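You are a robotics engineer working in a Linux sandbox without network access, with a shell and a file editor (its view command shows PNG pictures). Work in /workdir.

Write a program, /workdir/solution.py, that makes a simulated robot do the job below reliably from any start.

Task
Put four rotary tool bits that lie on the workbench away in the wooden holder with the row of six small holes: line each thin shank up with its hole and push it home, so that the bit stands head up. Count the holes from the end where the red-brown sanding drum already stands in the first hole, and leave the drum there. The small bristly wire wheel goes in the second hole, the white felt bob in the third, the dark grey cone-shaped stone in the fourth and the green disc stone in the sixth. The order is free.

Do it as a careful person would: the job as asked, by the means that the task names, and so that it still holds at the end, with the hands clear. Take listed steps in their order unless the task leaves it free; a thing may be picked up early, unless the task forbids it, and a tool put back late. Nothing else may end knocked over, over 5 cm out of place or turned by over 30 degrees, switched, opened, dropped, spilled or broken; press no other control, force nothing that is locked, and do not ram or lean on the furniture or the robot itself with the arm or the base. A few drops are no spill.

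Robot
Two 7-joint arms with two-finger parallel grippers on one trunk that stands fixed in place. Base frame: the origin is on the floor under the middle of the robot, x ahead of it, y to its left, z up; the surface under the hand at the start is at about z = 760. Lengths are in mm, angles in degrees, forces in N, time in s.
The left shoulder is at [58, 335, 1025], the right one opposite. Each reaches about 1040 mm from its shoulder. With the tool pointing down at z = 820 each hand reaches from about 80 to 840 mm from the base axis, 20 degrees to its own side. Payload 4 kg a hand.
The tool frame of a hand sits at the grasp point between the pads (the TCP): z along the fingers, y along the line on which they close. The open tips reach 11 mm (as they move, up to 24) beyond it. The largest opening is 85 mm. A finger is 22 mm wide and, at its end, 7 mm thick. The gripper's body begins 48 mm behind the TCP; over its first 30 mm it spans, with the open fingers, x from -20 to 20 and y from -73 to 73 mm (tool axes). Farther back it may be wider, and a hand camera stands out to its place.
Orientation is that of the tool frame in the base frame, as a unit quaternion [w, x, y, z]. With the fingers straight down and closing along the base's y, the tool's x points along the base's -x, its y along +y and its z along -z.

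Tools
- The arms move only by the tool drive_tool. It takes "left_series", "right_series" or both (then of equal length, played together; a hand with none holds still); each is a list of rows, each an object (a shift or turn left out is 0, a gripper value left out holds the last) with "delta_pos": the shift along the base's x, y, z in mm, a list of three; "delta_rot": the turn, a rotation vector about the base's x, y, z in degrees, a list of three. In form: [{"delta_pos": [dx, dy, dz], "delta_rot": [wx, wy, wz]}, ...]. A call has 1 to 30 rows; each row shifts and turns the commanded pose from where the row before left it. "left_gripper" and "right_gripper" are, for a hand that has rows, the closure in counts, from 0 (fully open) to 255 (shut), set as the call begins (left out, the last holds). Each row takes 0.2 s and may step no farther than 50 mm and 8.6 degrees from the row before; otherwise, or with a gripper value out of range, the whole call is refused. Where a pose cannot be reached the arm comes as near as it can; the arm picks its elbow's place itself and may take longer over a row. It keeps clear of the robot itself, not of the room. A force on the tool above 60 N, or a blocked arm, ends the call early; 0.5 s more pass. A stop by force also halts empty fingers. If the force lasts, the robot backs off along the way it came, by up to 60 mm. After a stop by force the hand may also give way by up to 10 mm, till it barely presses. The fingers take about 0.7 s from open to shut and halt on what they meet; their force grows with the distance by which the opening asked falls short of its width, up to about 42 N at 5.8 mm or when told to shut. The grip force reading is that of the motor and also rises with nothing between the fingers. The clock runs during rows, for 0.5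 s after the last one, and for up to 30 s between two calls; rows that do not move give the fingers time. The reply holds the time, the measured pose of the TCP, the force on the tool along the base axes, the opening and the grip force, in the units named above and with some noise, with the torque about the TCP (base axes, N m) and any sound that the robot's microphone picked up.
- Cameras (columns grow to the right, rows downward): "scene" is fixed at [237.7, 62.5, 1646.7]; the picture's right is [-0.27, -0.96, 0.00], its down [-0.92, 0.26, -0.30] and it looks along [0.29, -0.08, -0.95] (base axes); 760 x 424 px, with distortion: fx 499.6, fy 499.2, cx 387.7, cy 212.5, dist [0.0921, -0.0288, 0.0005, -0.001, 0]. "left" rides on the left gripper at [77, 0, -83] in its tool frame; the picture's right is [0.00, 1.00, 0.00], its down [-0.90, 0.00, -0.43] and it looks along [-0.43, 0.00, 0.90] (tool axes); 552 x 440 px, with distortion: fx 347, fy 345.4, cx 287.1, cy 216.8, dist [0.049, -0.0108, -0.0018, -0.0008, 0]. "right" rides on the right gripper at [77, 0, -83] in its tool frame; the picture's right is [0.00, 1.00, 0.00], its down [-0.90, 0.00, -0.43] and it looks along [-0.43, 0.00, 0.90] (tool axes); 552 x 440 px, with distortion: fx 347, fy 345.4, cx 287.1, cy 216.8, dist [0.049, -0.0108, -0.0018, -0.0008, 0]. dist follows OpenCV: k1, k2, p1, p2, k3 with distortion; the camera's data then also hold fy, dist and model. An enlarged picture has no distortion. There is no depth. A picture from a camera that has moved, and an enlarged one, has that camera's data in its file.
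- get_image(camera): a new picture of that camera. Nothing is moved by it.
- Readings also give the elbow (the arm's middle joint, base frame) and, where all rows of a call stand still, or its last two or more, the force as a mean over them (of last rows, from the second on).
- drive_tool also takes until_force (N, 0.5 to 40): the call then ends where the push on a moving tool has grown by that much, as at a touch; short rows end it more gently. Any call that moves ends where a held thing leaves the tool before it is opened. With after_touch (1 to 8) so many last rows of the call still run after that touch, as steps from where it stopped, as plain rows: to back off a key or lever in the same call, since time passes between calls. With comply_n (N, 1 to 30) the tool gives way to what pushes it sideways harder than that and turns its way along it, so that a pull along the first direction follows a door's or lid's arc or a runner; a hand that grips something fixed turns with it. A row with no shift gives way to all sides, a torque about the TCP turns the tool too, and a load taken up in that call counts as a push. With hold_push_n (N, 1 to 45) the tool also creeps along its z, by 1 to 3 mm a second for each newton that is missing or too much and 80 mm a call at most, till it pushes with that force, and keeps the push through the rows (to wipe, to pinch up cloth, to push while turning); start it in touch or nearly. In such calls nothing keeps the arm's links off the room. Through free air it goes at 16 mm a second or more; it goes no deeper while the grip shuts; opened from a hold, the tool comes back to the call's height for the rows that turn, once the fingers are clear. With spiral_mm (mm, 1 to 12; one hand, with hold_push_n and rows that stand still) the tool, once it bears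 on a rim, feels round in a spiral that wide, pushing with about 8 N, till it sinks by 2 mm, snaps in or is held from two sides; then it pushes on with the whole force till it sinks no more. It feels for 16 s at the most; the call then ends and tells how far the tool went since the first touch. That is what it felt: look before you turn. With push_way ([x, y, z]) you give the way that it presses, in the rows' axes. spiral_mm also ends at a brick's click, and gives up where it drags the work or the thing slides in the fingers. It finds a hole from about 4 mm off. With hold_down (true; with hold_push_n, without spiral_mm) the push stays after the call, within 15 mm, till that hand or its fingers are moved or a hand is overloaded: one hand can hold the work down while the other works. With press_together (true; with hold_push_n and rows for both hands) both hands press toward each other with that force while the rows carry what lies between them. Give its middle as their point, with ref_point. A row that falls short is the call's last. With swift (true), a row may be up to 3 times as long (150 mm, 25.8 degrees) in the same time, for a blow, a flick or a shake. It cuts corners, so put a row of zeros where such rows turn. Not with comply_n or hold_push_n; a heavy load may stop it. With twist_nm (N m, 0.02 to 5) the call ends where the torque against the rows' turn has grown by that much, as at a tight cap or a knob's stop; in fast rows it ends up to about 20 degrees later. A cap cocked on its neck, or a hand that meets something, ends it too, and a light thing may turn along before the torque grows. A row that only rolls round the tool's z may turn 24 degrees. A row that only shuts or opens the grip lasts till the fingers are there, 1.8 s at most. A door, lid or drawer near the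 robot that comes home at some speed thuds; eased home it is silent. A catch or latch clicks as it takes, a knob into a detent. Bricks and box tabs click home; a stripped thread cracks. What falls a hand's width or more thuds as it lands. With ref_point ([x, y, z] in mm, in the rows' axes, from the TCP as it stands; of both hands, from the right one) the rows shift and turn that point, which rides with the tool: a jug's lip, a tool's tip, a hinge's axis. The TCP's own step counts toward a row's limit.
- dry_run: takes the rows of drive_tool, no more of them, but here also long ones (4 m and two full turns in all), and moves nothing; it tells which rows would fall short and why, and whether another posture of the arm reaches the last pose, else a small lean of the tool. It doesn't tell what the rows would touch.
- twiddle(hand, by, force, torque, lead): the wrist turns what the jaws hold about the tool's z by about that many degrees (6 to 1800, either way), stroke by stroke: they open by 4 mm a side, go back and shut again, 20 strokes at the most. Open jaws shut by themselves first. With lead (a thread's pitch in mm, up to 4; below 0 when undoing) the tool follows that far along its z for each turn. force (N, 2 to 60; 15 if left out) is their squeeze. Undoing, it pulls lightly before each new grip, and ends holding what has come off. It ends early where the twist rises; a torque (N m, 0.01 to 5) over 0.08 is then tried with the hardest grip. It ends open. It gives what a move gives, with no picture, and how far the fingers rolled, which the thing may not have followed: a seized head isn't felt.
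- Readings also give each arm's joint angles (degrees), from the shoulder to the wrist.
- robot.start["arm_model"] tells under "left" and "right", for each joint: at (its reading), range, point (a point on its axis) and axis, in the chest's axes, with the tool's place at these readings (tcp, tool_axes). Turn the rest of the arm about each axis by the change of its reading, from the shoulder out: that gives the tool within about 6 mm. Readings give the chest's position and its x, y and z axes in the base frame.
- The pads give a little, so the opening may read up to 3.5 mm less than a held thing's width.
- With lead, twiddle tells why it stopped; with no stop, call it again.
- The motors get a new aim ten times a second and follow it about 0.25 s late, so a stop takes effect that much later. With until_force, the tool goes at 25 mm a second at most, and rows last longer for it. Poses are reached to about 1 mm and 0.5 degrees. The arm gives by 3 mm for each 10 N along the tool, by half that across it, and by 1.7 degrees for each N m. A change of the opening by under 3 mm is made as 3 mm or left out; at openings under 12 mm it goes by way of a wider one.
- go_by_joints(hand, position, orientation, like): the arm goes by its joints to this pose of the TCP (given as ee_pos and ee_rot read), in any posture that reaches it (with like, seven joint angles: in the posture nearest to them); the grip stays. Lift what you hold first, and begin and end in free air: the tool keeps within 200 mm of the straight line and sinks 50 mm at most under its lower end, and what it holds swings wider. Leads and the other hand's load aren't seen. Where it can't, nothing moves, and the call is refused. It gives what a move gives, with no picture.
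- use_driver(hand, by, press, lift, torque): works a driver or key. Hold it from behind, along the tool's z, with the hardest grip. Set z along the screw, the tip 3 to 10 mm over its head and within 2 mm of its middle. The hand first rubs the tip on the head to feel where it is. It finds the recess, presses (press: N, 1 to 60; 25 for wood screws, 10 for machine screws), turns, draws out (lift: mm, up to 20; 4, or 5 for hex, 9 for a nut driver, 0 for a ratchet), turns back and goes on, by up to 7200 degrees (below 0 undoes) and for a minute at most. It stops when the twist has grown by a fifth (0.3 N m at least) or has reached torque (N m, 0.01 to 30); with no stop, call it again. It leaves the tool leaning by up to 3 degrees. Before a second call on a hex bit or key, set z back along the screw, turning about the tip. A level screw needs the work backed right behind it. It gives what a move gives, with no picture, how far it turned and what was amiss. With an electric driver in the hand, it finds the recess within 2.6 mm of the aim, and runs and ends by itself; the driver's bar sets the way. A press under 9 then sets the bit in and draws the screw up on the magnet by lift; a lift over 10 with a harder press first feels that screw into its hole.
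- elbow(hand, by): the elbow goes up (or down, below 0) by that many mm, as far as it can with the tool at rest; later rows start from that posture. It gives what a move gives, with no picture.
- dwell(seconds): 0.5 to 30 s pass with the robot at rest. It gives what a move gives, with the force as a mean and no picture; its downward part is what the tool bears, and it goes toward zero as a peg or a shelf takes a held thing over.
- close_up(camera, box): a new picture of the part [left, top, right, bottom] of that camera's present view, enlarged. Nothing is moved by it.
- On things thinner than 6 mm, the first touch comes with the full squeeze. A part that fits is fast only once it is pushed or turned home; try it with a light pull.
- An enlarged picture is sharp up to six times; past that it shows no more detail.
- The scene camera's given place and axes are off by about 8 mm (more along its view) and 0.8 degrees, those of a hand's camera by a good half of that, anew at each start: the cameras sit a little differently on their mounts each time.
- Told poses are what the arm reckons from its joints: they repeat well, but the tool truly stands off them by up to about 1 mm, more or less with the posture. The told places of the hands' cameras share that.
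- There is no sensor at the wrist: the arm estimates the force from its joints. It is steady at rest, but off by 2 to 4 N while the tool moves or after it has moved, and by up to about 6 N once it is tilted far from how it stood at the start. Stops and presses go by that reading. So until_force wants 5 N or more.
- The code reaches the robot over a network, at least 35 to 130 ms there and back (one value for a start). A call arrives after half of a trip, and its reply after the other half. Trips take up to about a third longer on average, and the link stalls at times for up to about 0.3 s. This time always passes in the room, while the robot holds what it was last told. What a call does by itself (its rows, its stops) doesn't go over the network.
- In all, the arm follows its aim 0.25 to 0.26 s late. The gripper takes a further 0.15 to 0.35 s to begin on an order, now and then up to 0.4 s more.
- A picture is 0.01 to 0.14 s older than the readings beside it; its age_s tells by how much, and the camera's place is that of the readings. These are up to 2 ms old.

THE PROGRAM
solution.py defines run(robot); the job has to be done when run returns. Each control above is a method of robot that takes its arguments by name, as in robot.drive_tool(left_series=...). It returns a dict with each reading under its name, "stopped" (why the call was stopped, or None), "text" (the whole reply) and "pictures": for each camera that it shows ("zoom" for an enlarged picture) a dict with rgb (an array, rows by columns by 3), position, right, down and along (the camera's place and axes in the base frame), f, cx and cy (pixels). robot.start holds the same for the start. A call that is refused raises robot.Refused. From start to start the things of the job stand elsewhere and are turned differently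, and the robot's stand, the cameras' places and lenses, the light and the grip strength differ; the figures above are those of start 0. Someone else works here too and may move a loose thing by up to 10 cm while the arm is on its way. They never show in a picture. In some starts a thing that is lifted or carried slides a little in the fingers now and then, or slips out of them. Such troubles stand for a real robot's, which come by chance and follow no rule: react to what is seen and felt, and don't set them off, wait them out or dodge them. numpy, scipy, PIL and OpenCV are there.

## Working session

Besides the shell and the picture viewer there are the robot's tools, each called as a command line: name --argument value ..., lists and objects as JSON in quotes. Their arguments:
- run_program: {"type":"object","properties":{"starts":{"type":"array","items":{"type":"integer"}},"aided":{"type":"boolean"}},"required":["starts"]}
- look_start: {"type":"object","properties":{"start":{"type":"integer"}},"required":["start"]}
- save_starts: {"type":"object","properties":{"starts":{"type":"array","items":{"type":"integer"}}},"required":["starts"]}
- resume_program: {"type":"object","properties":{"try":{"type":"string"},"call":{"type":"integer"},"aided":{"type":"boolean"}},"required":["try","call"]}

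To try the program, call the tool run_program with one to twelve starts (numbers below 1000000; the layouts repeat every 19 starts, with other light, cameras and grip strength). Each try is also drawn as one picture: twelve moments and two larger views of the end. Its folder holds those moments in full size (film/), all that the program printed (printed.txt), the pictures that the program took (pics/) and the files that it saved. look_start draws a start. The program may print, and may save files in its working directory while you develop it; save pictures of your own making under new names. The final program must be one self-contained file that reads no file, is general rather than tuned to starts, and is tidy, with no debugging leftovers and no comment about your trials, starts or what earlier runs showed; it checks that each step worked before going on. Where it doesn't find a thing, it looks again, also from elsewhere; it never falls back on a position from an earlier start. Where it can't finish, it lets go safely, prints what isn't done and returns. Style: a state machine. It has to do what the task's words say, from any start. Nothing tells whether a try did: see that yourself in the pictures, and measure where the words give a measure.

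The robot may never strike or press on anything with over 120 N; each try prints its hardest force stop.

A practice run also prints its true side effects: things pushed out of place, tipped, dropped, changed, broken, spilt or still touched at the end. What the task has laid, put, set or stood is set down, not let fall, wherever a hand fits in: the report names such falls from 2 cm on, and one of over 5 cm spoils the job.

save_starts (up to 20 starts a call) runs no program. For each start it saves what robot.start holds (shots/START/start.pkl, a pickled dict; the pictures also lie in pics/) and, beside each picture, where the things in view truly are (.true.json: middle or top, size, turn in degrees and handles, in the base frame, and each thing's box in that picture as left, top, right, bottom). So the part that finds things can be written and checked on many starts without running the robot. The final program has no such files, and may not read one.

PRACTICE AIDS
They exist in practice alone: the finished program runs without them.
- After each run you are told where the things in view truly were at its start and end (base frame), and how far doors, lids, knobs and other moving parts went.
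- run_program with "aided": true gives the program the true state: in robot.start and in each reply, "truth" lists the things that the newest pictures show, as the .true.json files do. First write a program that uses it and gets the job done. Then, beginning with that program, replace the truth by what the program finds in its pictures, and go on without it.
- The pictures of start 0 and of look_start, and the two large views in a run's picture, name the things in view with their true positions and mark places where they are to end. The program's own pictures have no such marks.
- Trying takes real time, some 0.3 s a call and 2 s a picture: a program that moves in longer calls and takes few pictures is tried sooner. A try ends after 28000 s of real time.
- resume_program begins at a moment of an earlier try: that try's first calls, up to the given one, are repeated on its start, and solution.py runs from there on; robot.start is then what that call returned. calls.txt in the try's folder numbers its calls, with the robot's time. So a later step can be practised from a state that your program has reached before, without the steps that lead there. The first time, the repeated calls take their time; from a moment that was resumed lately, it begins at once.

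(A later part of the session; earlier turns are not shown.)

```bash
cd /workdir; sed -n 560,1120p dev/sol.py
```

```text
def bit_over_hole(bit, hole, normals, misses):
    """The bit whose axis lies in two planes that pass the hole at these distances."""
    axis = unit(np.cross(*normals))
    axis *= np.sign(axis @ bit.axis)
    through = hole + np.linalg.solve(np.vstack([*normals, UP]), [*misses, 0.0])
    return Bit(bit.kind, through + axis * ((bit.head - through) @ axis), axis)

# ---------------------------------------------------------------------------- the arms

class Setback(Exception):
    """A step did not work; the job goes on from a safe state."""


class Refusal(Setback):
    """The robot refused a call."""


MISHAPS = (Setback, ArithmeticError, IndexError, ValueError, cv2.error)     # the others come of senseless pictures


class Link:
    """The robot, with its latest readings."""

    def __init__(self, robot):
        self.robot = robot
        self.readings = dict(robot.start)

    def call(self, control, **arguments):
        try:
            reply = getattr(self.robot, control)(**arguments)
        except self.robot.Refused as refusal:
            raise Refusal(f"{control} was refused: {refusal}") from refusal
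        self.readings.update(reply)
        return reply


class Kinematics:
    """An arm's joints, for judging poses and choosing postures."""

    def __init__(self, start, side):
        model = start["arm_model"][side]
        chest = Pose(np.array(start["chest position"]), np.array(start["chest axes"]).T)
        self.zero = np.array(model["at"])
        self.limits = np.array(model["range"])
        self.points = chest.to_base(np.array(model["point"]))
        self.axes = unit(np.array(model["axis"]) @ chest.axes.T)
        self.tool = Pose(chest.to_base(np.array(model["tcp"])), chest.axes @ np.array(model["tool_axes"]).T)
        self.shoulder, elbow, wrist = self.points[[1, 3, 5]]
        self.upper_arm = np.linalg.norm(elbow - self.shoulder)
        self.forearm = np.linalg.norm(wrist - elbow)
        self.hand = np.linalg.norm(self.tool.position - wrist)

    def forward(self, angles):
        """The tool's pose, and a point on each joint's axis with that axis."""
        link, points, axes = Pose(np.zeros(3), np.eye(3)), [], []
        for point, axis, change in zip(self.points, self.axes, angles - self.zero):
            points.append(link.to_base(point))
            axes.append(link.axes @ axis)
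            turned = link.axes @ turn(axis * change)
            link = Pose(points[-1] - turned @ point, turned)
        return Pose(link.to_base(self.tool.position), link.axes @ self.tool.axes), np.array(points), np.array(axes)

    def wrist(self, pose):
        return pose.position - self.hand * pose.axes[:, 2]

    def ease(self, pose):
        """By how many degrees elbow and wrist stay off their limits and off straight, with the elbow up.
        Nearness to the other arm's shoulder counts likewise."""
        span = self.wrist(pose) - self.shoulder
        distance = np.linalg.norm(span)
        along = (distance ** 2 + self.upper_arm ** 2 - self.forearm ** 2) / (2 * distance)
        if abs(along) >= self.upper_arm:
            return -90.0
        upwards = unit(UP - unit(span) * unit(span)[2])
        upper_arm = along * unit(span) + np.sqrt(self.upper_arm ** 2 - along ** 2) * upwards
        forearm = span - upper_arm
        elbow_bend, wrist_bend = angle_between(upper_arm, forearm), angle_between(forearm, pose.axes[:, 2])
        roll = abs(azimuth(forearm @ pose.axes)) - 2 * max(0.0, 40.0 - wrist_bend)
        to_limits = self.limits[[3, 5, 6], 1] - [elbow_bend, wrist_bend, roll]
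        to_other_arm = np.linalg.norm((self.wrist(pose) - self.shoulder * [1.0, -1.0, 1.0]) * LEVEL)
        return min(elbow_bend - 20.0, 7.0 + wrist_bend / 2, (to_other_arm - 220.0) / 5, *to_limits)

    def posture(self, pose):
        """Joint angles for the pose with the elbow up and the wrist not flipped, or None."""
        best, best_room = None, 0.0
        for wrist_bend in (60.0, -30.0):
            for roll in (-110.0, 0.0, 110.0):
                swing = azimuth(self.wrist(pose) - self.shoulder) * self.axes[0, 2]
                angles = self.solve(pose, np.array([swing, 40.0, 0.0, 85.0, 0.0, wrist_bend, roll]))
                if angles is not None and abs(angles[4]) < 110.0:
                    room = np.minimum(angles - self.limits[:, 0], self.limits[:, 1] - angles).min()
                    if room > best_room:
                        best, best_room = angles, room
        return best

    def solve(self, pose, angles):
        for _ in range(50):
            tool, points, axes = self.forward(angles)
            error = np.concatenate([(pose.position - tool.position) / self.hand,
                                    np.radians(turn_between(tool.axes, pose.axes))])
            if np.linalg.norm(error) < 3e-3:
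                return angles
            jacobian = np.vstack([np.cross(axes, tool.position - points).T / self.hand, axes.T])
            step = np.degrees(jacobian.T @ np.linalg.solve(jacobian @ jacobian.T + 1e-3 * np.eye(6), error))
            angles = np.clip(angles + step * min(1.0, 20.0 / np.abs(step).max()), *self.limits.T)
        return None


class Arm:
    """One arm with its gripper and its camera."""

    ROW_LIMIT = 30
    ROW_TURN = 8.0
    MAX_ZOOM = 6.0
    CAMERA_TILT = 25.5

    def __init__(self, link, side):
        self.link, self.side = link, side
        self.outward = 1.0 if side == "left" else -1.0
        self.aside = np.array([0.0, 120.0 * self.outward, 60.0])
        self.parking = Pose(np.array([510.0, 480.0 * self.outward, SWING_Z]), attitude(0.0, 85.0))
        self.kinematics = Kinematics(link.robot.start, side)
        self.aim, self.counts = self.pose, None
        self.mount_error = np.zeros(6)
        self.plain = link.robot.start["pictures"][side]
        camera = View(self.plain, self.mount_error).told
        self.mount = Pose(self.pose.to_local(camera.position), self.pose.axes.T @ camera.axes)

    def reading(self, name):
        return self.link.readings[f"{self.side}_{name}"]

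    @property
    def pose(self):
        axes = Rotation.from_quat(np.roll(self.reading("ee_rot"), -1)).as_matrix()
        return Pose(np.array(self.reading("ee_pos"), float), axes)

    @property
    def opening(self):
        return self.reading("finger_gap")

    @property
    def is_parked(self):
        return self.pose.is_near(self.parking)

    @property
    def is_flipped(self):
        """Whether shoulder or wrist has turned over, which leaves the joints other ranges than planned with."""
        angles = self.reading("joint angles")
        return angles[1] < 0.0 or abs(angles[4]) > 100.0

    @property
    def is_free(self):
        return self.opening > FULL_OPENING - 5.0

    def act(self, control, **arguments):
        """Call a control that moves this arm or its fingers."""
        opening = self.opening
        reply = self.link.call(control, **arguments)
        if self.counts == SHUT and self.opening < 2.0 <= opening:
            self.aim = self.pose
            raise Setback(f"the {self.side} hand is empty")
        return reply

    def rows(self, path):
        return [{"delta_pos": (end.position - start.position).tolist(),
                 "delta_rot": turn_between(start.axes, end.axes).tolist()}
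                for start, end in zip([self.aim] + path, path)]

    def drive(self, path, **options):
        """Follow the poses, one to a row.  Returns False if the arm was stopped on the way."""
        for first in range(0, len(path), self.ROW_LIMIT):
            part = path[first:first + self.ROW_LIMIT]
            reply = self.act("drive_tool", **{f"{self.side}_series": self.rows(part)}, **options)
            if reply["stopped"] or not self.pose.is_near(part[-1], 12.0, 5.0):
                self.aim = self.pose
                return False
            self.aim = part[-1]
        return True

    def line(self, goal, step):
        shift, rotation = goal.position - self.aim.position, turn_between(self.aim.axes, goal.axes)
        count = int(max(np.linalg.norm(shift) / step, np.linalg.norm(rotation) / self.ROW_TURN)) + 1
        return [Pose(self.aim.position + shift * part, turn(rotation * part) @ self.aim.axes)
                for part in np.arange(1, count + 1) / count]

    def move(self, goal, step=25.0):
        """Go straight to the goal through free air and come to rest."""
        if not self.drive(self.line(goal, step) + [goal]):
            raise Setback(f"the {self.side} arm did not get to its goal")
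        self.settle()

    def settle(self):
        """The commanded pose is not told, so in free air its estimate is drawn towards the measured one."""
        pose = self.pose
        self.aim = Pose(pose.position + capped(0.7 * (self.aim.position - pose.position), 0.8),
                        turn(capped(0.7 * turn_between(pose.axes, self.aim.axes), 0.4)) @ pose.axes)

    def feel(self, goal, force, step=2.0):
        """Go slowly towards the goal.  Returns True if the hand met something, on which it then barely presses."""
        way = unit(goal.position - self.aim.position)
        if not self.drive(self.line(goal, step), until_force=force):
            return True
        shortfall = (goal.position - self.pose.position) @ way
        if shortfall > 2.0:
            self.drive([goal.shifted(-shortfall * way)])
        return shortfall > 2.0

    def arc(self, goal, long_way):
        """A path on which the tool changes its heading only while it points well down."""
        heading, pitch = heading_and_pitch(self.aim.axes)
        new_heading, new_pitch = heading_and_pitch(goal.axes)
        change = wrapped(new_heading - heading)
        new_heading = heading + change - long_way * np.copysign(360.0, change)
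        corners = [(heading, pitch), (new_heading, new_pitch)]
        if abs(new_heading - heading) > 70.0:
            corners[1:1] = [(heading, np.clip(pitch, 70.0, 100.0)), (new_heading, np.clip(new_pitch, 70.0, 100.0))]
        corners = np.array(corners)
        progress = np.append(0.0, np.cumsum(np.linalg.norm(np.diff(corners, axis=0), axis=1) + 1e-3))
        first_rest = turn_between(attitude(heading, pitch), self.aim.axes)
        last_rest = turn_between(attitude(new_heading, new_pitch), goal.axes)
        shift = goal.position - self.aim.position
        angle = progress[-1] + np.linalg.norm(first_rest) + np.linalg.norm(last_rest)
        count = int(max(np.linalg.norm(shift) / 40.0, angle / self.ROW_TURN)) + 1
        path = []
        for part in np.arange(1, count + 1) / count:
            axes = attitude(*(np.interp(part * progress[-1], progress, column) for column in corners.T))
            rest = first_rest * (1 - part) + last_rest * part
            path.append(Pose(self.aim.position + shift * part, turn(rest) @ axes))
        return path + [goal]

    def can_follow(self, path, *onward):
        thinned = path[::-1][::len(path) // (self.ROW_LIMIT - len(onward)) + 1][::-1]
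        reply = self.link.call("dry_run", **{f"{self.side}_series": self.rows([*thinned, *onward])})
        return "fall short" not in reply["text"]

    def cross_to(self, goal, *onward):
        """Go to over the goal, well above the things on the bench.  Returns whether that worked."""
        self.rise_to(TRAVEL_Z)
        arcs = (self.arc(goal.raised_to(TRAVEL_Z), long_way) for long_way in (False, True))
        path = next((arc for arc in arcs if self.can_follow(arc, goal, *onward)), None)
        return (path is not None and self.drive(path)) or self.swing(goal.raised_to(SWING_Z))

    def travel(self, goal, *onward):
        """Go to the goal from above, in a posture that allows the straight ways on to the further poses."""
        if not self.cross_to(goal, *onward):
            self.park()
            if not self.cross_to(goal, *onward):
                raise Setback(f"the {self.side} arm found no way to its goal")
        self.raise_elbow()
        self.settle()
        if not self.pose.is_near(goal):
            self.move(goal)

    def rise_to(self, height):
        if self.aim.position[2] < height - 2.0:
            self.drive(self.line(self.aim.raised_to(height), 25.0))

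    def swing(self, goal):
        """Go to the goal by the joints, into a posture that leaves them room.  Returns whether that worked."""
        self.rise_to(SWING_Z)
        arguments = {"hand": self.side, "position": goal.position.tolist(),
                     "orientation": np.roll(Rotation.from_matrix(goal.axes).as_quat(), 1).tolist()}
        posture = self.kinematics.posture(goal)
        if posture is not None:
            arguments["like"] = posture.tolist()
        with suppress(Refusal):
            self.act("go_by_joints", **arguments)
            self.aim = self.pose
        return self.pose.is_near(goal)

    def raise_elbow(self):
        """Take the elbow out of the other arm's way if it has sunk inwards."""
        shoulder = self.kinematics.shoulder
        inwards = self.outward * unit(np.cross(self.kinematics.wrist(self.pose) - shoulder, UP))
        if (self.reading("elbow") - shoulder) @ inwards > 60.0:
            self.act("elbow", hand=self.side, by=300.0)

    def park(self):
        """Go to the arm's own side and into its plain posture."""
        if not (self.is_parked or self.cross_to(self.parking)):
            self.drive(self.line(Pose(self.parking.position, self.aim.axes), 25.0))
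        if self.is_flipped or not self.is_parked:
            self.swing(self.parking)

    def come_in(self, goal):
        """Go to a pose close to the other hand: straight from a like one, else from this arm's own side."""
        if not (self.pose.is_near(goal, 200.0, 75.0) and self.can_follow(self.line(goal, 25.0))):
            self.back_out()
            self.travel(goal.shifted(self.aside), goal)
        self.move(goal)

    def back_out(self):
        if not self.is_parked:
            self.drive(self.line(self.aim.shifted(self.aside), 25.0))

    def set_opening(self, width):
        counts = round(SHUT * (1 - width / FULL_OPENING))
        if counts != self.counts:
            self.counts = counts
            self.drive([self.aim], **{f"{self.side}_gripper": counts})

    def vantage(self, target, heading, pitch, distance, slant=0.0):
        """The pose from which the camera sees the target `slant` degrees below the picture's middle."""
        axes = attitude(heading, pitch)
        camera = corrected(self.mount, self.mount_error)
        sight = np.array([0.0, np.sin(np.radians(slant)), np.cos(np.radians(slant))])
        return Pose(target - axes @ camera.to_base(distance * sight), axes)

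    def look(self, target=None, span=None):
        """A new picture: the whole view, or enlarged to `span` mm around the target."""
        size = np.array(self.plain["rgb"].shape[1::-1], float)
        middle, half = size / 2, size / 2
        if target is not None:
            local = corrected(self.mount, self.mount_error).to_local(self.pose.to_local(target))
            scale = self.plain["f"] / max(local[2], 30.0)
            half = size / 2 * np.clip(span * scale / size[1], 1 / self.MAX_ZOOM, 1.0)
            middle = np.clip([self.plain["cx"], self.plain["cy"]] + scale * local[:2], half, size - half)
        box = [int(round(edge)) for edge in np.concatenate([middle - half, middle + half])]
        reply = self.link.call("close_up", camera=self.side, box=box)
        return View(reply["pictures"]["zoom"], self.mount_error)

    def vantages(self, target, sights, depression, distance):
        """Poses within easy reach from which the camera looks down at the target by this angle,
        along one of the azimuths `sights`.  Each comes with its azimuth and its ease."""
        for sight in sights:
            for slant in (-15.0, 0.0, 11.0):
                for heading, pitch in ((sight, depression), (sight + 180.0, 180.0 - depression)):
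                    pose = self.vantage(target, heading, pitch - self.CAMERA_TILT - slant, distance, slant)
                    ease = self.kinematics.ease(pose)
                    if ease > 6.0:
                        yield sight, ease, pose


# ---------------------------------------------------------------------------- room to move

@dataclass
class Solid:
    """A box about its pose whose upright sides are swollen by a radius; so also a cylinder."""
    pose: Pose
    half: np.ndarray
    radius: float = 0.0

    def distance(self, points):
        beyond = np.maximum(np.abs(self.pose.to_local(points)) - self.half, 0.0)
        sideways = np.maximum(np.hypot(beyond[..., 0], beyond[..., 1]) - self.radius, 0.0)
        return np.hypot(sideways, beyond[..., 2])


def hand_boxes(opening):
    """The hand as boxes in the tool frame, each as its low and its high corner."""
    inner, tip = opening / 2, np.interp(opening, [30.0, 85.0], [FINGERTIP, 11.0])
    finger = np.array([[(-PAD_HALF_WIDTH, inner, tip - 38), (PAD_HALF_WIDTH, inner + 7, tip)],
                       [(-PAD_HALF_WIDTH, inner, tip - 38), (PAD_HALF_WIDTH, inner + 13, tip - 4)],
                       [(-17, inner, -48), (17, min(inner + 35, 73), tip - 36)]])
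    body = np.array([[(-20, -73, -100), (20, 73, -48)],
                     [(-38, -38, -165), (38, 38, -78)],
                     [(-57, -20, -120), (0, 20, -78)],
                     [(0, -23, -112), (99, 23, -75)],
                     [(0, -45, -165), (80, 45, -140)],
                     [(-46, -46, -355), (46, 46, -165)]])
    return np.concatenate([finger, np.sort(finger * [1, -1, 1], axis=1), body])


@lru_cache(maxsize=None)
def hand_points(opening):
    """Points all over the hand's boxes, close together on the small ones."""
    points = []
    for low, high in hand_boxes(opening):
        steps = np.stack(np.meshgrid(*[np.linspace(0.0, 1.0, 5)] * 3), axis=-1).reshape(-1, 3)
        points.append(low + (high - low) * steps[np.any(steps % 1.0 == 0.0, axis=1)])
    return np.concatenate(points)


def hand_solids(pose, opening):
    return [Solid(Pose(pose.to_base((low + high) / 2), pose.axes), (high - low) / 2)
            for low, high in hand_boxes(opening)]


def distance_to(solids, points):
    return min((solid.distance(points).min() for solid in solids), default=np.inf)


def clearance(pose, opening, solids):
    return distance_to(solids, pose.to_base(hand_points(round(opening))))


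def bit_solids(bit):
    low, high = bit.kind.profile[0][0], bit.kind.profile[-1][0]
    return [Solid(bit.pose.shifted(bit.axis * (start + end) / 2), UP * (end - start) / 2, radius)
            for start, end, radius in ((low, high, bit.kind.radius), (-bit.kind.reach, low, SHANK_RADIUS))]


def is_hidden(points, eye, solids, reach=130.0):
    """Whether a solid within `reach` of each point lies between it and the eye."""
    steps = np.arange(2.0, min(reach, np.linalg.norm(eye - points, axis=1).min() - 30.0), 2.0)[:, None]
    rays = points[:, None] + steps * unit(eye - points)[:, None]
    return np.any([solid.distance(rays).min(axis=1) < SHANK_RADIUS for solid in solids], axis=0)


def open_stretch(bit, eye, solids):
    """From how far to how far below the head the eye sees the shank's lower end."""
    depths = np.arange(0.0, bit.kind.reach - 2.0)
    hidden = is_hidden(bit.head - depths[:, None] * bit.axis, eye, solids + bit_solids(bit)[:1])
    return depths[hidden].max(), depths[-1]


class Bench:
    """What is known of the things on the workbench."""

    def __init__(self):
        self.height = BENCH_Z
        self.holder = None
        self.filled = [DRUM]
        self.loose = {}
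        self.tried = []

    @property
    def block(self):
        middle = self.holder.middle - UP * HOLDER_SIZE[2] / 2
        return Solid(Pose(middle, turn(UP * self.holder.direction)), HOLDER_SIZE / 2)

    @property
    def middle(self):
        """Of the work: under the holder or, until that is found, at arm's length ahead of the robot."""
        return (self.holder.middle * LEVEL if self.holder else np.array([580.0, 0.0, 0.0])) + UP * self.height

    @property
    def forecourt(self):
        """A place on the bench between the holder and the robot."""
        return self.middle + [-120.0, 0.0, 0.0]

    def solids(self, but=None):
        """The holder and the bits."""
        bits = [seated(kind, self.holder) for kind in self.filled]
        bits += [bit for kind, bit in self.loose.items() if kind is not but]
        return [self.block] + [solid for bit in bits for solid in bit_solids(bit)]

    def under(self, point):
        """The place on the bench or on the holder that lies under a point."""
        over_holder = self.block.distance(point * LEVEL + UP * self.block.pose.position[2]) < 0.5
        return point * LEVEL + UP * (self.height + HOLDER_SIZE[2] * over_holder)

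    def headroom(self, pose, opening):
        """How far the hand's lowest part is over the bench."""
        return pose.to_base(hand_points(round(opening)))[:, 2].min() - self.height

    def is_home(self, bit):
        miss = bit.head - seated(bit.kind, self.holder).head
        return bit.elevation > 80.0 and np.linalg.norm(miss[:2]) < 7.0 and abs(miss[2]) < 4.5

    def doubt(self, pose):
        """How much merit a pose loses because ones like it have been tried in vain."""
        return 4.0 * sum(pose.is_near(tried, 15.0, 12.0) for tried in self.tried)


# ---------------------------------------------------------------------------- plans

@dataclass
class Grip:
    arm: Arm
    pose: Pose      # where the bit is taken
    held: Bit       # the bit in the tool frame
    merit: float

    @property
    def opening(self):
        """Of the jaws while they come and go."""
        return 2 * self.held.kind.radius + 12.0


def holding(held, head, heading, elevation=90.0):
    """The tool's pose that puts a held bit's head here, its axis rising by this much along the heading."""
    axes = attitude(heading, np.degrees(np.arctan2(held.axis[0], held.axis[2])) - elevation)
    rest = Rotation.align_vectors(attitude(heading, -elevation)[:, 2], axes @ held.axis)[0].as_matrix()
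    return Pose(head - rest @ axes @ held.head, rest @ axes)


def grips(arms, bench, bit):
    """The ways to take a bit by its head, the best first; the camera should look towards the bench."""
    if abs(bit.elevation) > 80.0:
        headings = np.arange(-180.0, 180.0, 30.0)
    else:
        headings = azimuth(bit.axis) + np.array([0.0, 180.0])
    others, found = bench.solids(but=bit.kind), []
    for heading in headings:
        for lean in (0.0, 10.0, 15.0, 20.0, 25.0, 30.0, -20.0):
            axes, sin, cos = attitude(heading, 90.0 + lean), np.sin(np.radians(abs(lean))), np.cos(np.radians(lean))
            spare = bit.head[2] - bench.under(bit.head)[2] - BENCH_GAP - (PAD_HALF_WIDTH - 4.0) * sin
            offset = np.array([4.0 * np.sign(lean), 0.0, FINGERTIP - min(spare / cos, 7.0)])
            pose = Pose(bit.head - axes @ offset, axes)
            for arm in arms:
                grip = Grip(arm, pose, bit.seen_from(pose), 0.0)
                ease = min(arm.kinematics.ease(pose), arm.kinematics.ease(pose.shifted(UP * LIFT)))
                if ease > 4.0 and spare > 1.0:
                    room = clearance(pose, grip.opening, others)
                    grip.merit = (min(room, 10.0) + min(ease, 20.0) / 4 - abs(lean) / 10
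                                  - abs(wrapped(heading - 180.0)) / 40 - bench.doubt(pose))
                    if room > 0.5:
                        found.append(grip)
    return sorted(found, key=lambda grip: -grip.merit)


def seating_merit(bench, grip, heading):
    """How well a gripped bit can be pushed home at this heading; None if not at all."""
    pose = holding(grip.held, seated(grip.held.kind, bench.holder).head, heading)
    ease = min(grip.arm.kinematics.ease(pose), grip.arm.kinematics.ease(pose.shifted(UP * LIFT)))
    if ease < 6.0 or bench.headroom(pose, grip.opening) < 15.0:
        return None
    room = min(clearance(pose.shifted(UP * rise), grip.opening, bench.solids(but=grip.held.kind)) for rise in (0, 8))
    aside = abs(wrapped(heading - bench.holder.direction - 180.0))
    return 2 * min(room, 3.0) + min(ease, 20.0) / 4 - aside / 30 - bench.doubt(pose) if room > 1.0 else None


def seatings(bench, grip):
    """The headings at which a gripped bit can be pushed home, each with its merit, the best first."""
    options = [(heading, seating_merit(bench, grip, heading))
               for heading in bench.holder.direction + np.arange(0.0, 360.0, 10.0)]
    return sorted((option for option in options if option[1] is not None), key=lambda option: -option[1])


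def side_views(watcher, bench, grip, heading):
    """Two poses from which the other arm sees the shank over its hole, or None."""
    home = seated(grip.held.kind, bench.holder)
    bit = Bit(home.kind, home.head + UP * (HOLE_DEPTH + HOVER), UP)
    hole = bench.holder.holes[home.kind.hole]
    hand = hand_solids(holding(grip.held, bit.head, heading), 2 * home.kind.radius)
    hands = [solid for rise in (0.0, LIFT / 2, LIFT)
             for solid in hand_solids(holding(grip.held, home.head + rise * UP, heading), grip.opening)]
    things, views = bench.solids(but=home.kind), []
    for sight, ease, pose in watcher.vantages(hole + 15.0 * UP, np.arange(-180.0, 180.0, 5.0), 24.0, 240.0):
        eye = pose.to_base(watcher.mount.position)
        if (bench.headroom(pose, FULL_OPENING) < 60.0 or watcher.kinematics.ease(pose.shifted(watcher.aside)) < 3.0
                or abs(np.sin(np.radians(sight - bench.holder.direction))) < 0.45
                or is_hidden(hole[None] + 4.0 * UP, eye, things + hand)[0]):
            continue
        start, end = open_stretch(bit, eye, things + hand)
        room = min(clearance(step, FULL_OPENING, hands + things)
                   for step in (pose, pose.shifted(watcher.aside / 2), pose.shifted(watcher.aside)))
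        if end - start >= 14.0 and room > 15.0:
            merit = min(end - start, 24.0) + min(ease, 20.0) / 2 + min(room, 35.0) / 4 - bench.doubt(pose)
            views.append((sight, pose, merit))
    pairs = [(min(first[2], second[2]) + min(wrapped(second[0] - first[0]), 55.0) / 3, [first[1], second[1]])
             for first, second in permutations(views, 2)
             if 30.0 <= wrapped(second[0] - first[0]) <= 60.0
             and np.linalg.norm(turn_between(first[1].axes, second[1].axes)) < 70.0]
    return max(pairs, key=itemgetter(0))[1] if pairs else None


def seating_plan(arms, bench, options):
    """The best of these grips with a heading at the hole and the views that go with it, or None."""
    distinct = {(grip.arm, *np.round(grip.held.axis, 1)): grip for grip in reversed(options)}.values()
    plans = [(grip.merit + merit, grip, heading) for grip in distinct for heading, merit in seatings(bench, grip)[:5]]
    for _, grip, heading in sorted(plans, key=lambda plan: -plan[0])[:30]:
        views = side_views(other(arms, grip.arm), bench, grip, heading)
        if views is not None:
            return grip, heading, views
    return None


def layings(bench, grip, spot):
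```

```bash
cd /workdir; sed -n 1120,1651p dev/sol.py
```

```text
def layings(bench, grip, spot):
    """The poses that put a gripped bit on the bench at this spot, those that lay it flat first."""
    kind = grip.held.kind
    for slope in (kind.slope, -10.0, 25.0, -25.0, 40.0, -40.0, 55.0):
        head = spot + UP * kind.head_height(slope)
        for direction in sorted(np.arange(-180.0, 180.0, 30.0), key=abs):
            for heading, elevation in ((direction, slope), (direction + 180.0, 180.0 - slope)):
                pose = holding(grip.held, head, heading, elevation)
                ease = min(grip.arm.kinematics.ease(pose), grip.arm.kinematics.ease(pose.shifted(UP * LIFT)))
                if (ease > 6.0 and bench.headroom(pose, grip.opening) > -2.0 and pose.axes[2, 2] < -0.7
                        and clearance(pose, grip.opening, bench.solids(but=kind)) > 5.0):
                    yield pose


def relay_plan(bench, options):
    """The best of these grips with which the bit can be laid down elsewhere, as a plan without a seating."""
    return next(((grip, None, None) for grip in options if any(layings(bench, grip, bench.forecourt))), None)


def sweep(arms, bench, bit):
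    """How to push a bit into the open with closed fingers: the arm, its first pose and its last; or None."""
    others, under_head, options = bench.solids(but=bit.kind), bench.under(bit.head), []
    for direction in bench.holder.direction + np.arange(0.0, 360.0, 30.0):
        way, lengths = bearing(direction), np.arange(40.0, 250.0, 10.0)
        length = next((length for length in lengths if distance_to(others, bit.head + length * way) > 40.0), None)
        if length is None:
            continue
        detour = length + np.linalg.norm(bit.head + length * way - bench.forecourt)
        for aside, quarter, pitch in product((0.0, -6.0, 6.0), range(4), (90.0, 70.0, 110.0)):
            axes = attitude(direction + 90.0 * quarter, pitch)
            tips = under_head + aside * bearing(direction + 90.0) - 28.0 * way
            start = Pose(tips + UP * (2.0 + PAD_HALF_WIDTH * abs(axes[2, 0])) - FINGERTIP * axes[:, 2], axes)
            end = start.shifted((length + 15.0) * way)
            ease, arm = max(((min(map(arm.kinematics.ease, (start, end))), arm) for arm in arms), key=itemgetter(0))
            if ease > 6.0 and clearance(start, 0.0, bit_solids(bit)) > 2.0:
                merit = min(ease, 20.0) / 4 - abs(aside) / 4 - abs(pitch - 90.0) / 10 - detour / 30 - bench.doubt(start)
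                options.append((merit, arm, start, end))
    for _, arm, start, end in sorted(options, key=itemgetter(0), reverse=True):
        if all(clearance(Pose(place, start.axes), 0.0, others) > 2.0
               for place in np.linspace(start.position, end.position, 12)):
            return arm, start, end
    return None


def other(arms, arm):
    return arms[1 - arms.index(arm)]


# ---------------------------------------------------------------------------- looking

class Eyes:
    """Looks for things with the hand cameras and notes them on the bench."""

    # Places to look at, from the middle of the work, each with the depression of the view.  A head that
    # stands at the bench's front edge has wood behind it only in a view that slants away from the robot.
    FROM_ABOVE = tuple((20.0, y, 88.0) for y in (0.0, -280.0, 280.0, -500.0, 500.0))
    FROM_THE_FRONT = tuple((-85.0, y, 58.0) for y in (-90.0, 220.0, -400.0, 480.0))
    ALONG_THE_EDGE = tuple((-170.0, y, 55.0) for y in (50.0, 330.0, -240.0))
    EVERYWHERE = FROM_THE_FRONT + FROM_ABOVE + ALONG_THE_EDGE
    ALL_ROUND = np.arange(-180.0, 180.0, 30.0)
    ASKEW = np.array([-50.0, -40.0, -30.0, 30.0, 40.0, 50.0])

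    def __init__(self, arms, bench):
        self.arms, self.bench = arms, bench

    def go_to_see(self, target, sights, depression, distance, arms=None):
        """Bring a free hand's camera to look at the target; returns its arm."""
        options = [(min(ease, 25.0) - np.linalg.norm(turn_between(arm.aim.axes, pose.axes)) / 10
                    + (arm.outward * target[1] - np.linalg.norm(pose.position - arm.aim.position) / 2) / 20, arm, pose)
                   for arm in arms or self.arms if arm.is_free
                   for _, ease, pose in arm.vantages(target, sights, depression, distance)
                   if self.bench.headroom(pose, FULL_OPENING) > 70.0]
        for _, arm, pose in sorted(options, key=itemgetter(0), reverse=True)[:3]:
            if other(self.arms, arm).is_free:
                other(self.arms, arm).park()
            with suppress(Setback):
                arm.travel(pose)
                return arm
        raise Setback(f"no camera gets a view of {np.round(target)}")

    def overviews(self, stations, first=None):
        """Go through the views of these stations, after a first one: yields (arm, middle, reach)."""
        views = [(self.bench.middle + [x, y, 0.0], [0.0, -25.0, 25.0], depression, 420.0)
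                 for x, y, depression in stations]
        for view in views if first is None else [first] + views:
            with suppress(Setback):
                yield self.go_to_see(*view), view[0], view[-1]

    def across_holder(self):
        holder = self.bench.holder
        return holder.middle, holder.direction + np.array([-110.0, -90.0, -70.0, 70.0, 90.0, 110.0]), 88.0, 250.0

    def follow_holder(self):
        """Look for the holder, first where it was.  Returns whether it was found."""
        last = self.bench.holder
        for arm, middle, reach in self.overviews(self.FROM_ABOVE + self.FROM_THE_FRONT, last and self.across_holder()):
            top = middle * LEVEL + UP * (self.bench.height + HOLDER_SIZE[2])
            holder = find_holder(arm.look(), top, 0.8 * reach, self.bench.filled, last)
            if holder is not None:
                self.bench.holder = holder
                return True
        return False

    def calibrate(self):
        """Measure the holder and both cameras' mounts by looking at the holes from several sides."""
        empty = empty_holes(self.bench.filled)
        holes, sightings = self.bench.holder.holes[empty], []
        middle = holes.mean(axis=0)
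        for arm in sorted(self.arms, key=lambda arm: arm.is_parked):
            for sight, depression in ((-70.0, 55.0), (0.0, 88.0), (0.0, 55.0), (70.0, 55.0), (150.0, 65.0)):
                sights = arm.outward * sight + np.array([0.0, -20.0, 20.0])
                if next(arm.vantages(middle, sights, depression, 230.0), None) is None:
                    continue
                view = self.go_to_see(middle, sights, depression, 230.0, [arm]).look(middle, 170.0)
                rows = hole_rows(dark_spots(view, middle, 100.0), empty)
                row = min(rows, key=lambda row: np.abs(row - holes).max(), default=None)
                if row is not None and np.abs(row - holes).max() < 30.0:
                    sightings += [(arm.side, view, index, view.project(spot)) for index, spot in zip(empty, row)]
        if min(sum(side == arm.side for side, *_ in sightings) for arm in self.arms) < 2 * len(empty):
            raise Setback("the holes were not seen from enough sides")
        holder, errors, miss = calibrate(sightings, self.bench.holder)
        if miss > 5.0:
            raise Setback("the views of the holder do not agree")
        self.bench.holder, self.bench.height = holder, holder.bench_z
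        for arm in self.arms:
            arm.mount_error = errors[arm.side]

    def bits_in_view(self, arm, middle, reach, wanted):
        """Each wanted bit that the camera sees, the nearest to the middle first, with its picture."""
        colours = Colours(arm.look())
        places = colours.blobs(middle * LEVEL + UP * (self.bench.height + 20.0), reach)
        decoys = hand_solids(arm.pose, arm.opening)
        decoys += [bit_solids(seated(kind, self.bench.holder))[0] for kind in self.bench.filled]
        for place in sorted(places, key=lambda place: np.linalg.norm(place - middle)):
            if not wanted or is_hidden(place[None], colours.view.camera.position, decoys, 400.0)[0]:
                continue
            raised = colours.view.on_level(colours.view.project(place), place[2] + HOLDER_SIZE[2])
            place = raised if self.bench.under(raised)[2] > self.bench.height else place
            enlarged = Colours(arm.look(place, 110.0))
            kind = enlarged.kind_at(place)
            if kind in wanted:
                bit, matches = fit_bit(kind, [enlarged], place, 6.0)
                if matches[0].sharpness > 0.5:
                    yield bit, enlarged

    def survey(self):
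        """Note roughly where the loose bits are."""
        wanted = list(KINDS)
        for arm, middle, reach in self.overviews(self.EVERYWHERE):
            for bit, _ in self.bits_in_view(arm, middle, reach, wanted):
                self.bench.loose[bit.kind] = bit
                wanted.remove(bit.kind)
            if not wanted:
                return

    def locate(self, kind):
        """Measure a bit from two sides, where it was last or else anywhere on the bench."""
        last = self.bench.loose.pop(kind, None)
        first = last and (last.head, self.ASKEW, 62.0, 220.0)
        for count, overview in enumerate(self.overviews(self.EVERYWHERE, first)):
            for rough, picture in list(islice(self.bits_in_view(*overview, [kind]), 3 if count else 1)):
                with suppress(Setback):
                    self.bench.loose[kind] = self.measure(rough, picture)
                    return self.bench.loose[kind]
        raise Setback(f"the {kind.name} was not found")

    def measure(self, rough, picture):
        if np.linalg.norm(rough.head - picture.view.camera.position) > 280.0:
            picture = Colours(self.go_to_see(rough.head, self.ASKEW, 62.0, 220.0).look(rough.head, 130.0))
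            rough, _ = fit_bit(rough.kind, [picture], rough.head, 18.0)
        sight = azimuth(rough.head - picture.view.camera.position)
        apart = np.copysign([70.0, 80.0, 90.0], sight)
        for sights, depression in ((sight - apart, 58.0), (self.ALL_ROUND, 88.0), (sight + apart, 58.0)):
            with suppress(Setback):
                second = Colours(self.go_to_see(rough.head, sights, depression, 220.0).look(rough.head, 110.0))
                bit, matches = fit_bit(rough.kind, [picture, second], rough.head, 18.0)
                if bit.head[2] > self.bench.height + UPRIGHT_HEIGHT:
                    bit, matches = fit_bit(bit.kind, [picture, second], bit.head, 6.0, upright=True)
                if is_convincing(bit, matches) and bit.kind in (picture.kind_at(bit.head), second.kind_at(bit.head)):
                    return bit.at_rest(self.bench.under(bit.head))
        raise Setback(f"that is not the {rough.kind.name}")

    def bare_spot(self):
        """The place in front of the holder with the barest bench around it."""
        middle = self.bench.forecourt
        colours = Colours(self.go_to_see(middle, self.ALL_ROUND, 88.0, 330.0).look())
        grid = level_grid(middle, 160.0, 2.0)
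        tints = colours.view.sample(colours.tints, grid)
        marks = np.abs(tints[..., 0] - cv2.GaussianBlur(tints[..., 0], (0, 0), 8.0)) + np.abs(tints[..., 1])
        marks[~colours.view.shows(grid) | (self.bench.block.distance(grid) < 10.0)] = 2.0
        clutter = ndimage.maximum_filter(cv2.GaussianBlur(marks, (0, 0), 1.0), 45, mode="constant", cval=2.0)
        clutter += np.linalg.norm(grid - middle, axis=-1) / 2000.0
        return grid[np.unravel_index(clutter.argmin(), clutter.shape)]

    def missing(self):
        """Those of the bits put away whose heads are not seen over their holes."""
        arm, missing = self.go_to_see(*self.across_holder()), []
        for kind in self.bench.filled[1:]:
            head = seated(kind, self.bench.holder).head
            if Colours(arm.look(head, 110.0)).kind_at(head) is not kind:
                missing.append(kind)
        return missing

    @staticmethod
    def offset(arm, bit):
        """How far to the side the bit appears from where it was measured."""
        colours = Colours(arm.look(bit.head, 100.0))
        match = Matcher(colours, bit.head, 8.0).match(bit.kind, bit.axis)
        shift = crossing([colours.view], [match.ray], bit.head) - bit.head
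        if match.sharpness < 0.5 or np.linalg.norm(shift) > 7.0:
            raise Setback(f"the {bit.kind.name} is not where it was")
        return shift * LEVEL

    @staticmethod
    def hole(view, place):
        """Where a hole appears that is expected at this place; None if it does not."""
        spots = dark_spots(view, place, 8.0)
        return min(spots, key=lambda spot: np.linalg.norm(spot - place), default=None)


# ---------------------------------------------------------------------------- the job

class Job:
    """The state machine.  Each state does one step, checks it and returns the next state.

    The usual way is prepare, then for each bit choose, find, take, carry, line_up, push_home, let_go,
    verify and tick_off, and at last inspect.  A bit that lies awkwardly goes through nudge or set_down.
    Any setback leads to recover.
    """

    TRIES_PER_BIT = 10
    SETBACK_LIMIT = 30
    TOUCH = 6.0
    PUSH = 12.0
    RIM_ZONE = 7.0      # a shank that stops less deep than this stands on the hole's rim

    def __init__(self, robot):
        link = Link(robot)
        self.arms = [Arm(link, "left"), Arm(link, "right")]
        self.bench = Bench()
        self.eyes = Eyes(self.arms, self.bench)
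        self.calibrated = False
        self.tries = Counter()
        self.kind = self.grip = self.heading = self.views = None
        self.attempts = 0

    def run(self):
        state, setbacks = self.prepare, 0
        while state is not None and setbacks < self.SETBACK_LIMIT:
            try:
                state = state()
            except MISHAPS as setback:
                print(f"{state.__name__}: {setback}")
                state, setbacks = self.recover, setbacks + 1
        self.finish()

    # ------------------------------------------------------------------------ the bit in hand

    @property
    def arm(self):
        return self.grip.arm

    @property
    def watcher(self):
        return other(self.arms, self.grip.arm)

    @property
    def hole(self):
        return self.bench.holder.holes[self.kind.hole]

    @property
    def carried(self):
        return self.grip.held.carried_by(self.arm.pose)

    @property
    def tip_height(self):
        return self.carried.tip[2] - self.hole[2]

    @property
    def is_holding(self):
        return self.grip is not None and self.arm.counts == SHUT and self.arm.opening > 2.0

    def check_grip(self):
        if not self.is_holding:
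            raise Setback(f"the {self.kind.name} slipped out of the fingers")

    def over_hole(self, height):
        """The pose in which the held bit stands upright with its tip this high over its hole."""
        return holding(self.grip.held, self.hole + UP * (self.kind.reach + height), self.heading)

    def note_touch(self):
        """The tip stands on the holder, which tells how far the bit has slid in the fingers."""
        bit = self.carried
        self.grip.held = Bit(bit.kind, bit.head - UP * (self.tip_height + 1.0), bit.axis).seen_from(self.arm.pose)

    def release(self):
        self.bench.loose[self.kind] = self.carried
        self.arm.set_opening(self.grip.opening)
        self.arm.move(self.arm.aim.shifted(UP * 30.0), 8.0)
        self.withdraw()

    def withdraw(self):
        """Take the watching hand away and the other one up; if that is empty, open it."""
        self.watcher.back_out()
        self.watcher.park()
        self.arm.rise_to(TRAVEL_Z)
        if not self.is_holding:
            self.bench.loose.setdefault(self.kind, resting(self.kind, self.bench.under(self.carried.head), 0.0, 0.0))
            self.arm.set_opening(FULL_OPENING)
            self.grip = None

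    def step_aside(self):
        """Hold the bit beside the holder, out of the other hand's way."""
        place = self.bench.middle + [-70.0, 330.0 * self.arm.outward, 0.0]
        self.arm.travel(Pose(place, self.arm.parking.axes).raised_to(TRAVEL_Z))
        self.check_grip()

    # ------------------------------------------------------------------------ the usual states

    def prepare(self):
        for arm in self.arms:
            arm.set_opening(FULL_OPENING)
        if not self.eyes.follow_holder():
            raise Setback("the holder was not found")
        self.eyes.calibrate()
        self.calibrated = True
        self.eyes.survey()
        return self.choose

    def choose(self):
        left = [kind for kind in KINDS if kind not in self.bench.filled and self.tries[kind] < self.TRIES_PER_BIT]
        if not left:
            return self.inspect
        self.kind = min(left, key=lambda kind: 2 * self.tries[kind] // self.TRIES_PER_BIT)
        self.tries[self.kind] += 1
        return self.find

    def find(self):
        bit = self.eyes.locate(self.kind)
        if self.bench.is_home(bit):
            return self.tick_off
        options = grips(self.arms, self.bench, bit)
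        plan = seating_plan(self.arms, self.bench, options) or relay_plan(self.bench, options)
        if plan is None:
            return self.nudge
        self.grip, self.heading, self.views = plan
        return self.take

    def take(self):
        arm, bit = self.arm, self.bench.loose[self.kind]
        self.bench.tried.append(self.grip.pose)
        self.watcher.park()
        if arm.is_flipped:
            arm.park()
        arm.travel(self.grip.pose.shifted(UP * LIFT), self.grip.pose)
        goal = self.grip.pose.shifted(self.eyes.offset(arm, bit))
        arm.set_opening(self.grip.opening)
        arm.move(goal.shifted(UP * 45.0))
        low = self.bench.headroom(goal, self.grip.opening) < BENCH_GAP + 2.5
        if not arm.feel(goal.shifted(UP * 5.0), self.TOUCH, 4.0):
            if arm.feel(goal.shifted(UP * (-4.0 if low else 0.0)), self.TOUCH, 1.0) or low:
                arm.move(Pose(np.append(goal.position[:2], arm.pose.position[2] + BENCH_GAP), goal.axes))
        if arm.pose.position[2] > goal.position[2] + 3.5:
            raise Setback("the fingers met something on their way down")
        arm.set_opening(0.0)
        if abs(arm.opening - (2 * self.kind.radius - 1.5)) > 4.0:
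            arm.set_opening(self.grip.opening)
            raise Setback(f"the fingers did not close on the {self.kind.name}'s head")
        del self.bench.loose[self.kind]
        arm.move(arm.aim.shifted(UP * 30.0), 8.0)
        self.check_grip()
        self.attempts = 0
        return self.carry if self.views else self.set_down

    def carry(self):
        self.arm.travel(self.over_hole(LIFT - HOLE_DEPTH), self.over_hole(-HOLE_DEPTH))
        self.check_grip()
        self.watcher.come_in(self.views[0])
        if self.eyes.hole(self.watcher.look(self.hole, 60.0), self.hole) is None:
            raise Setback("the holder is not where it was")
        if self.arm.feel(self.over_hole(HOVER), self.TOUCH, 5.0):
            self.note_touch()
        self.arm.move(self.over_hole(HOVER))
        return self.line_up

    def line_up(self):
        for _ in range(4):
            expected, normals, misses = self.carried, [], []
            for pose in self.views:
                if not self.watcher.pose.is_near(pose):
                    self.watcher.come_in(pose)
                view = self.watcher.look(self.hole + UP * (HOVER + self.kind.reach) / 2, 65.0)
                self.check_grip()
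                stretch = open_stretch(expected, view.camera.position, hand_solids(self.arm.pose, self.arm.opening))
                normal, plainness = shank_plane(view, expected, stretch)
                spot = self.eyes.hole(view, self.hole)
                if spot is None or plainness < 0.2:
                    raise Setback("shank and hole were not both seen")
                normals.append(normal)
                misses.append(normal @ (view.camera.position - spot))
            self.views.reverse()
            seen = bit_over_hole(expected, self.hole, normals, misses)
            self.grip.held = seen.seen_from(self.arm.pose)
            if seating_merit(self.bench, self.grip, self.heading) is None:
                raise Setback(f"the {self.kind.name} has turned in the fingers")
            self.arm.move(self.over_hole(HOVER))
            if angle_between(seen.axis, UP) < 2.5 and np.linalg.norm(seen.tip - expected.tip) < 1.5:
                return self.push_home
        raise Setback("the shank could not be lined up")

    def push_home(self):
        arm = self.arm
        self.attempts += 1
        for _ in range(4):
            arm.feel(self.over_hole(-HOLE_DEPTH - 4.0), self.TOUCH, 1.5)
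            if self.tip_height < -self.RIM_ZONE:
                arm.feel(arm.aim.shifted(-18.0 * UP), self.PUSH, 1.0)
                return self.let_go
            pressed = arm.aim.shifted(-0.7 * UP)
            inwards = (self.hole - self.carried.tip) * LEVEL
            arm.drive([pressed.shifted(part * inwards) for part in (0.0, 1 / 3, 2 / 3, 1.0, 1.0)])
        arm.move(arm.aim.shifted(UP * HOVER), 5.0)
        if self.attempts % 3:
            return self.line_up
        raise Setback("the shank does not go into its hole")

    def let_go(self):
        self.release()
        return self.verify

    def verify(self):
        if not self.bench.is_home(self.eyes.locate(self.kind)):
            raise Setback(f"the {self.kind.name} does not stand in its hole")
        return self.tick_off

    def tick_off(self):
        print(f"the {self.kind.name} stands in hole {self.kind.hole + 1}")
        self.bench.filled.append(self.kind)
        self.bench.tried.clear()
        del self.bench.loose[self.kind]
        return self.choose

    def inspect(self):
        missing = self.eyes.missing()
        if missing and self.eyes.follow_holder():
            missing = self.eyes.missing()
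        for kind in missing:
            self.bench.filled.remove(kind)
            self.bench.loose[kind] = seated(kind, self.bench.holder)
        return self.choose if missing else None

    # ------------------------------------------------------------------------ the ways out of trouble

    def recover(self):
        if self.grip is not None:
            self.withdraw()
        if self.grip is not None:
            return self.replan
        for arm in self.arms:
            arm.rise_to(TRAVEL_Z)
            arm.set_opening(FULL_OPENING)
        if not self.calibrated:
            return self.prepare
        self.eyes.follow_holder()
        return self.choose

    def replan(self):
        """With the bit still in hand, seek another way to its hole."""
        self.tries[self.kind] += 1
        if self.views:
            self.bench.tried += [self.over_hole(-HOLE_DEPTH), *self.views]
        self.step_aside()
        self.eyes.follow_holder()
        plan = seating_plan(self.arms, self.bench, [self.grip])
        if plan is None or self.tries[self.kind] % 4 == 0 or self.tries[self.kind] > self.TRIES_PER_BIT:
            return self.set_down
        self.watcher.park()
        _, self.heading, self.views = plan
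        return self.carry

    def set_down(self):
        """Lay the bit on bare bench, to be taken anew."""
        self.step_aside()
        poses = layings(self.bench, self.grip, self.eyes.bare_spot())
        pose = next((pose for pose in poses if not self.bench.doubt(pose)), None)
        if pose is None:
            raise Setback(f"the {self.kind.name} cannot be laid down")
        self.bench.tried.append(pose)
        self.watcher.park()
        self.arm.travel(pose.shifted(UP * LIFT), pose)
        self.arm.feel(pose.shifted(-8.0 * UP), self.TOUCH, 3.0)
        self.release()
        return self.choose

    def nudge(self):
        """Push a bit that the fingers do not fit around into the open."""
        bit = self.bench.loose[self.kind]
        plan = sweep(self.arms, self.bench, bit)
        if plan is None:
            raise Setback(f"the fingers do not get at the {self.kind.name}")
        arm, start, end = plan
        self.bench.tried.append(start)
        other(self.arms, arm).park()
        arm.set_opening(1.0)
        arm.travel(start.shifted(UP * LIFT), start, end)
        if arm.feel(start, self.TOUCH, 3.0):
            raise Setback("the fingers met something on their way down")
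        arm.feel(end, self.TOUCH, 5.0)
        bit.head = bit.head + (arm.pose.position - start.position) * LEVEL
        arm.move(arm.aim.shifted(capped(start.position - end.position, 5.0)))
        return self.recover

    def finish(self):
        """Put down what is still held, take the hands away and tell what is left undone."""
        with suppress(*MISHAPS):
            if self.is_holding:
                self.withdraw()
                self.set_down()
        with suppress(Setback):
            if self.is_holding:
                self.arm.feel(Pose(self.bench.under(self.arm.aim.position), self.arm.aim.axes), self.TOUCH, 5.0)
                self.release()
        for arm in self.arms:
            with suppress(Setback):
                arm.park()
        for kind in KINDS:
            if kind not in self.bench.filled:
                print(f"not done: the {kind.name} is not in hole {kind.hole + 1}")


def run(robot):
    Job(robot).run()
```

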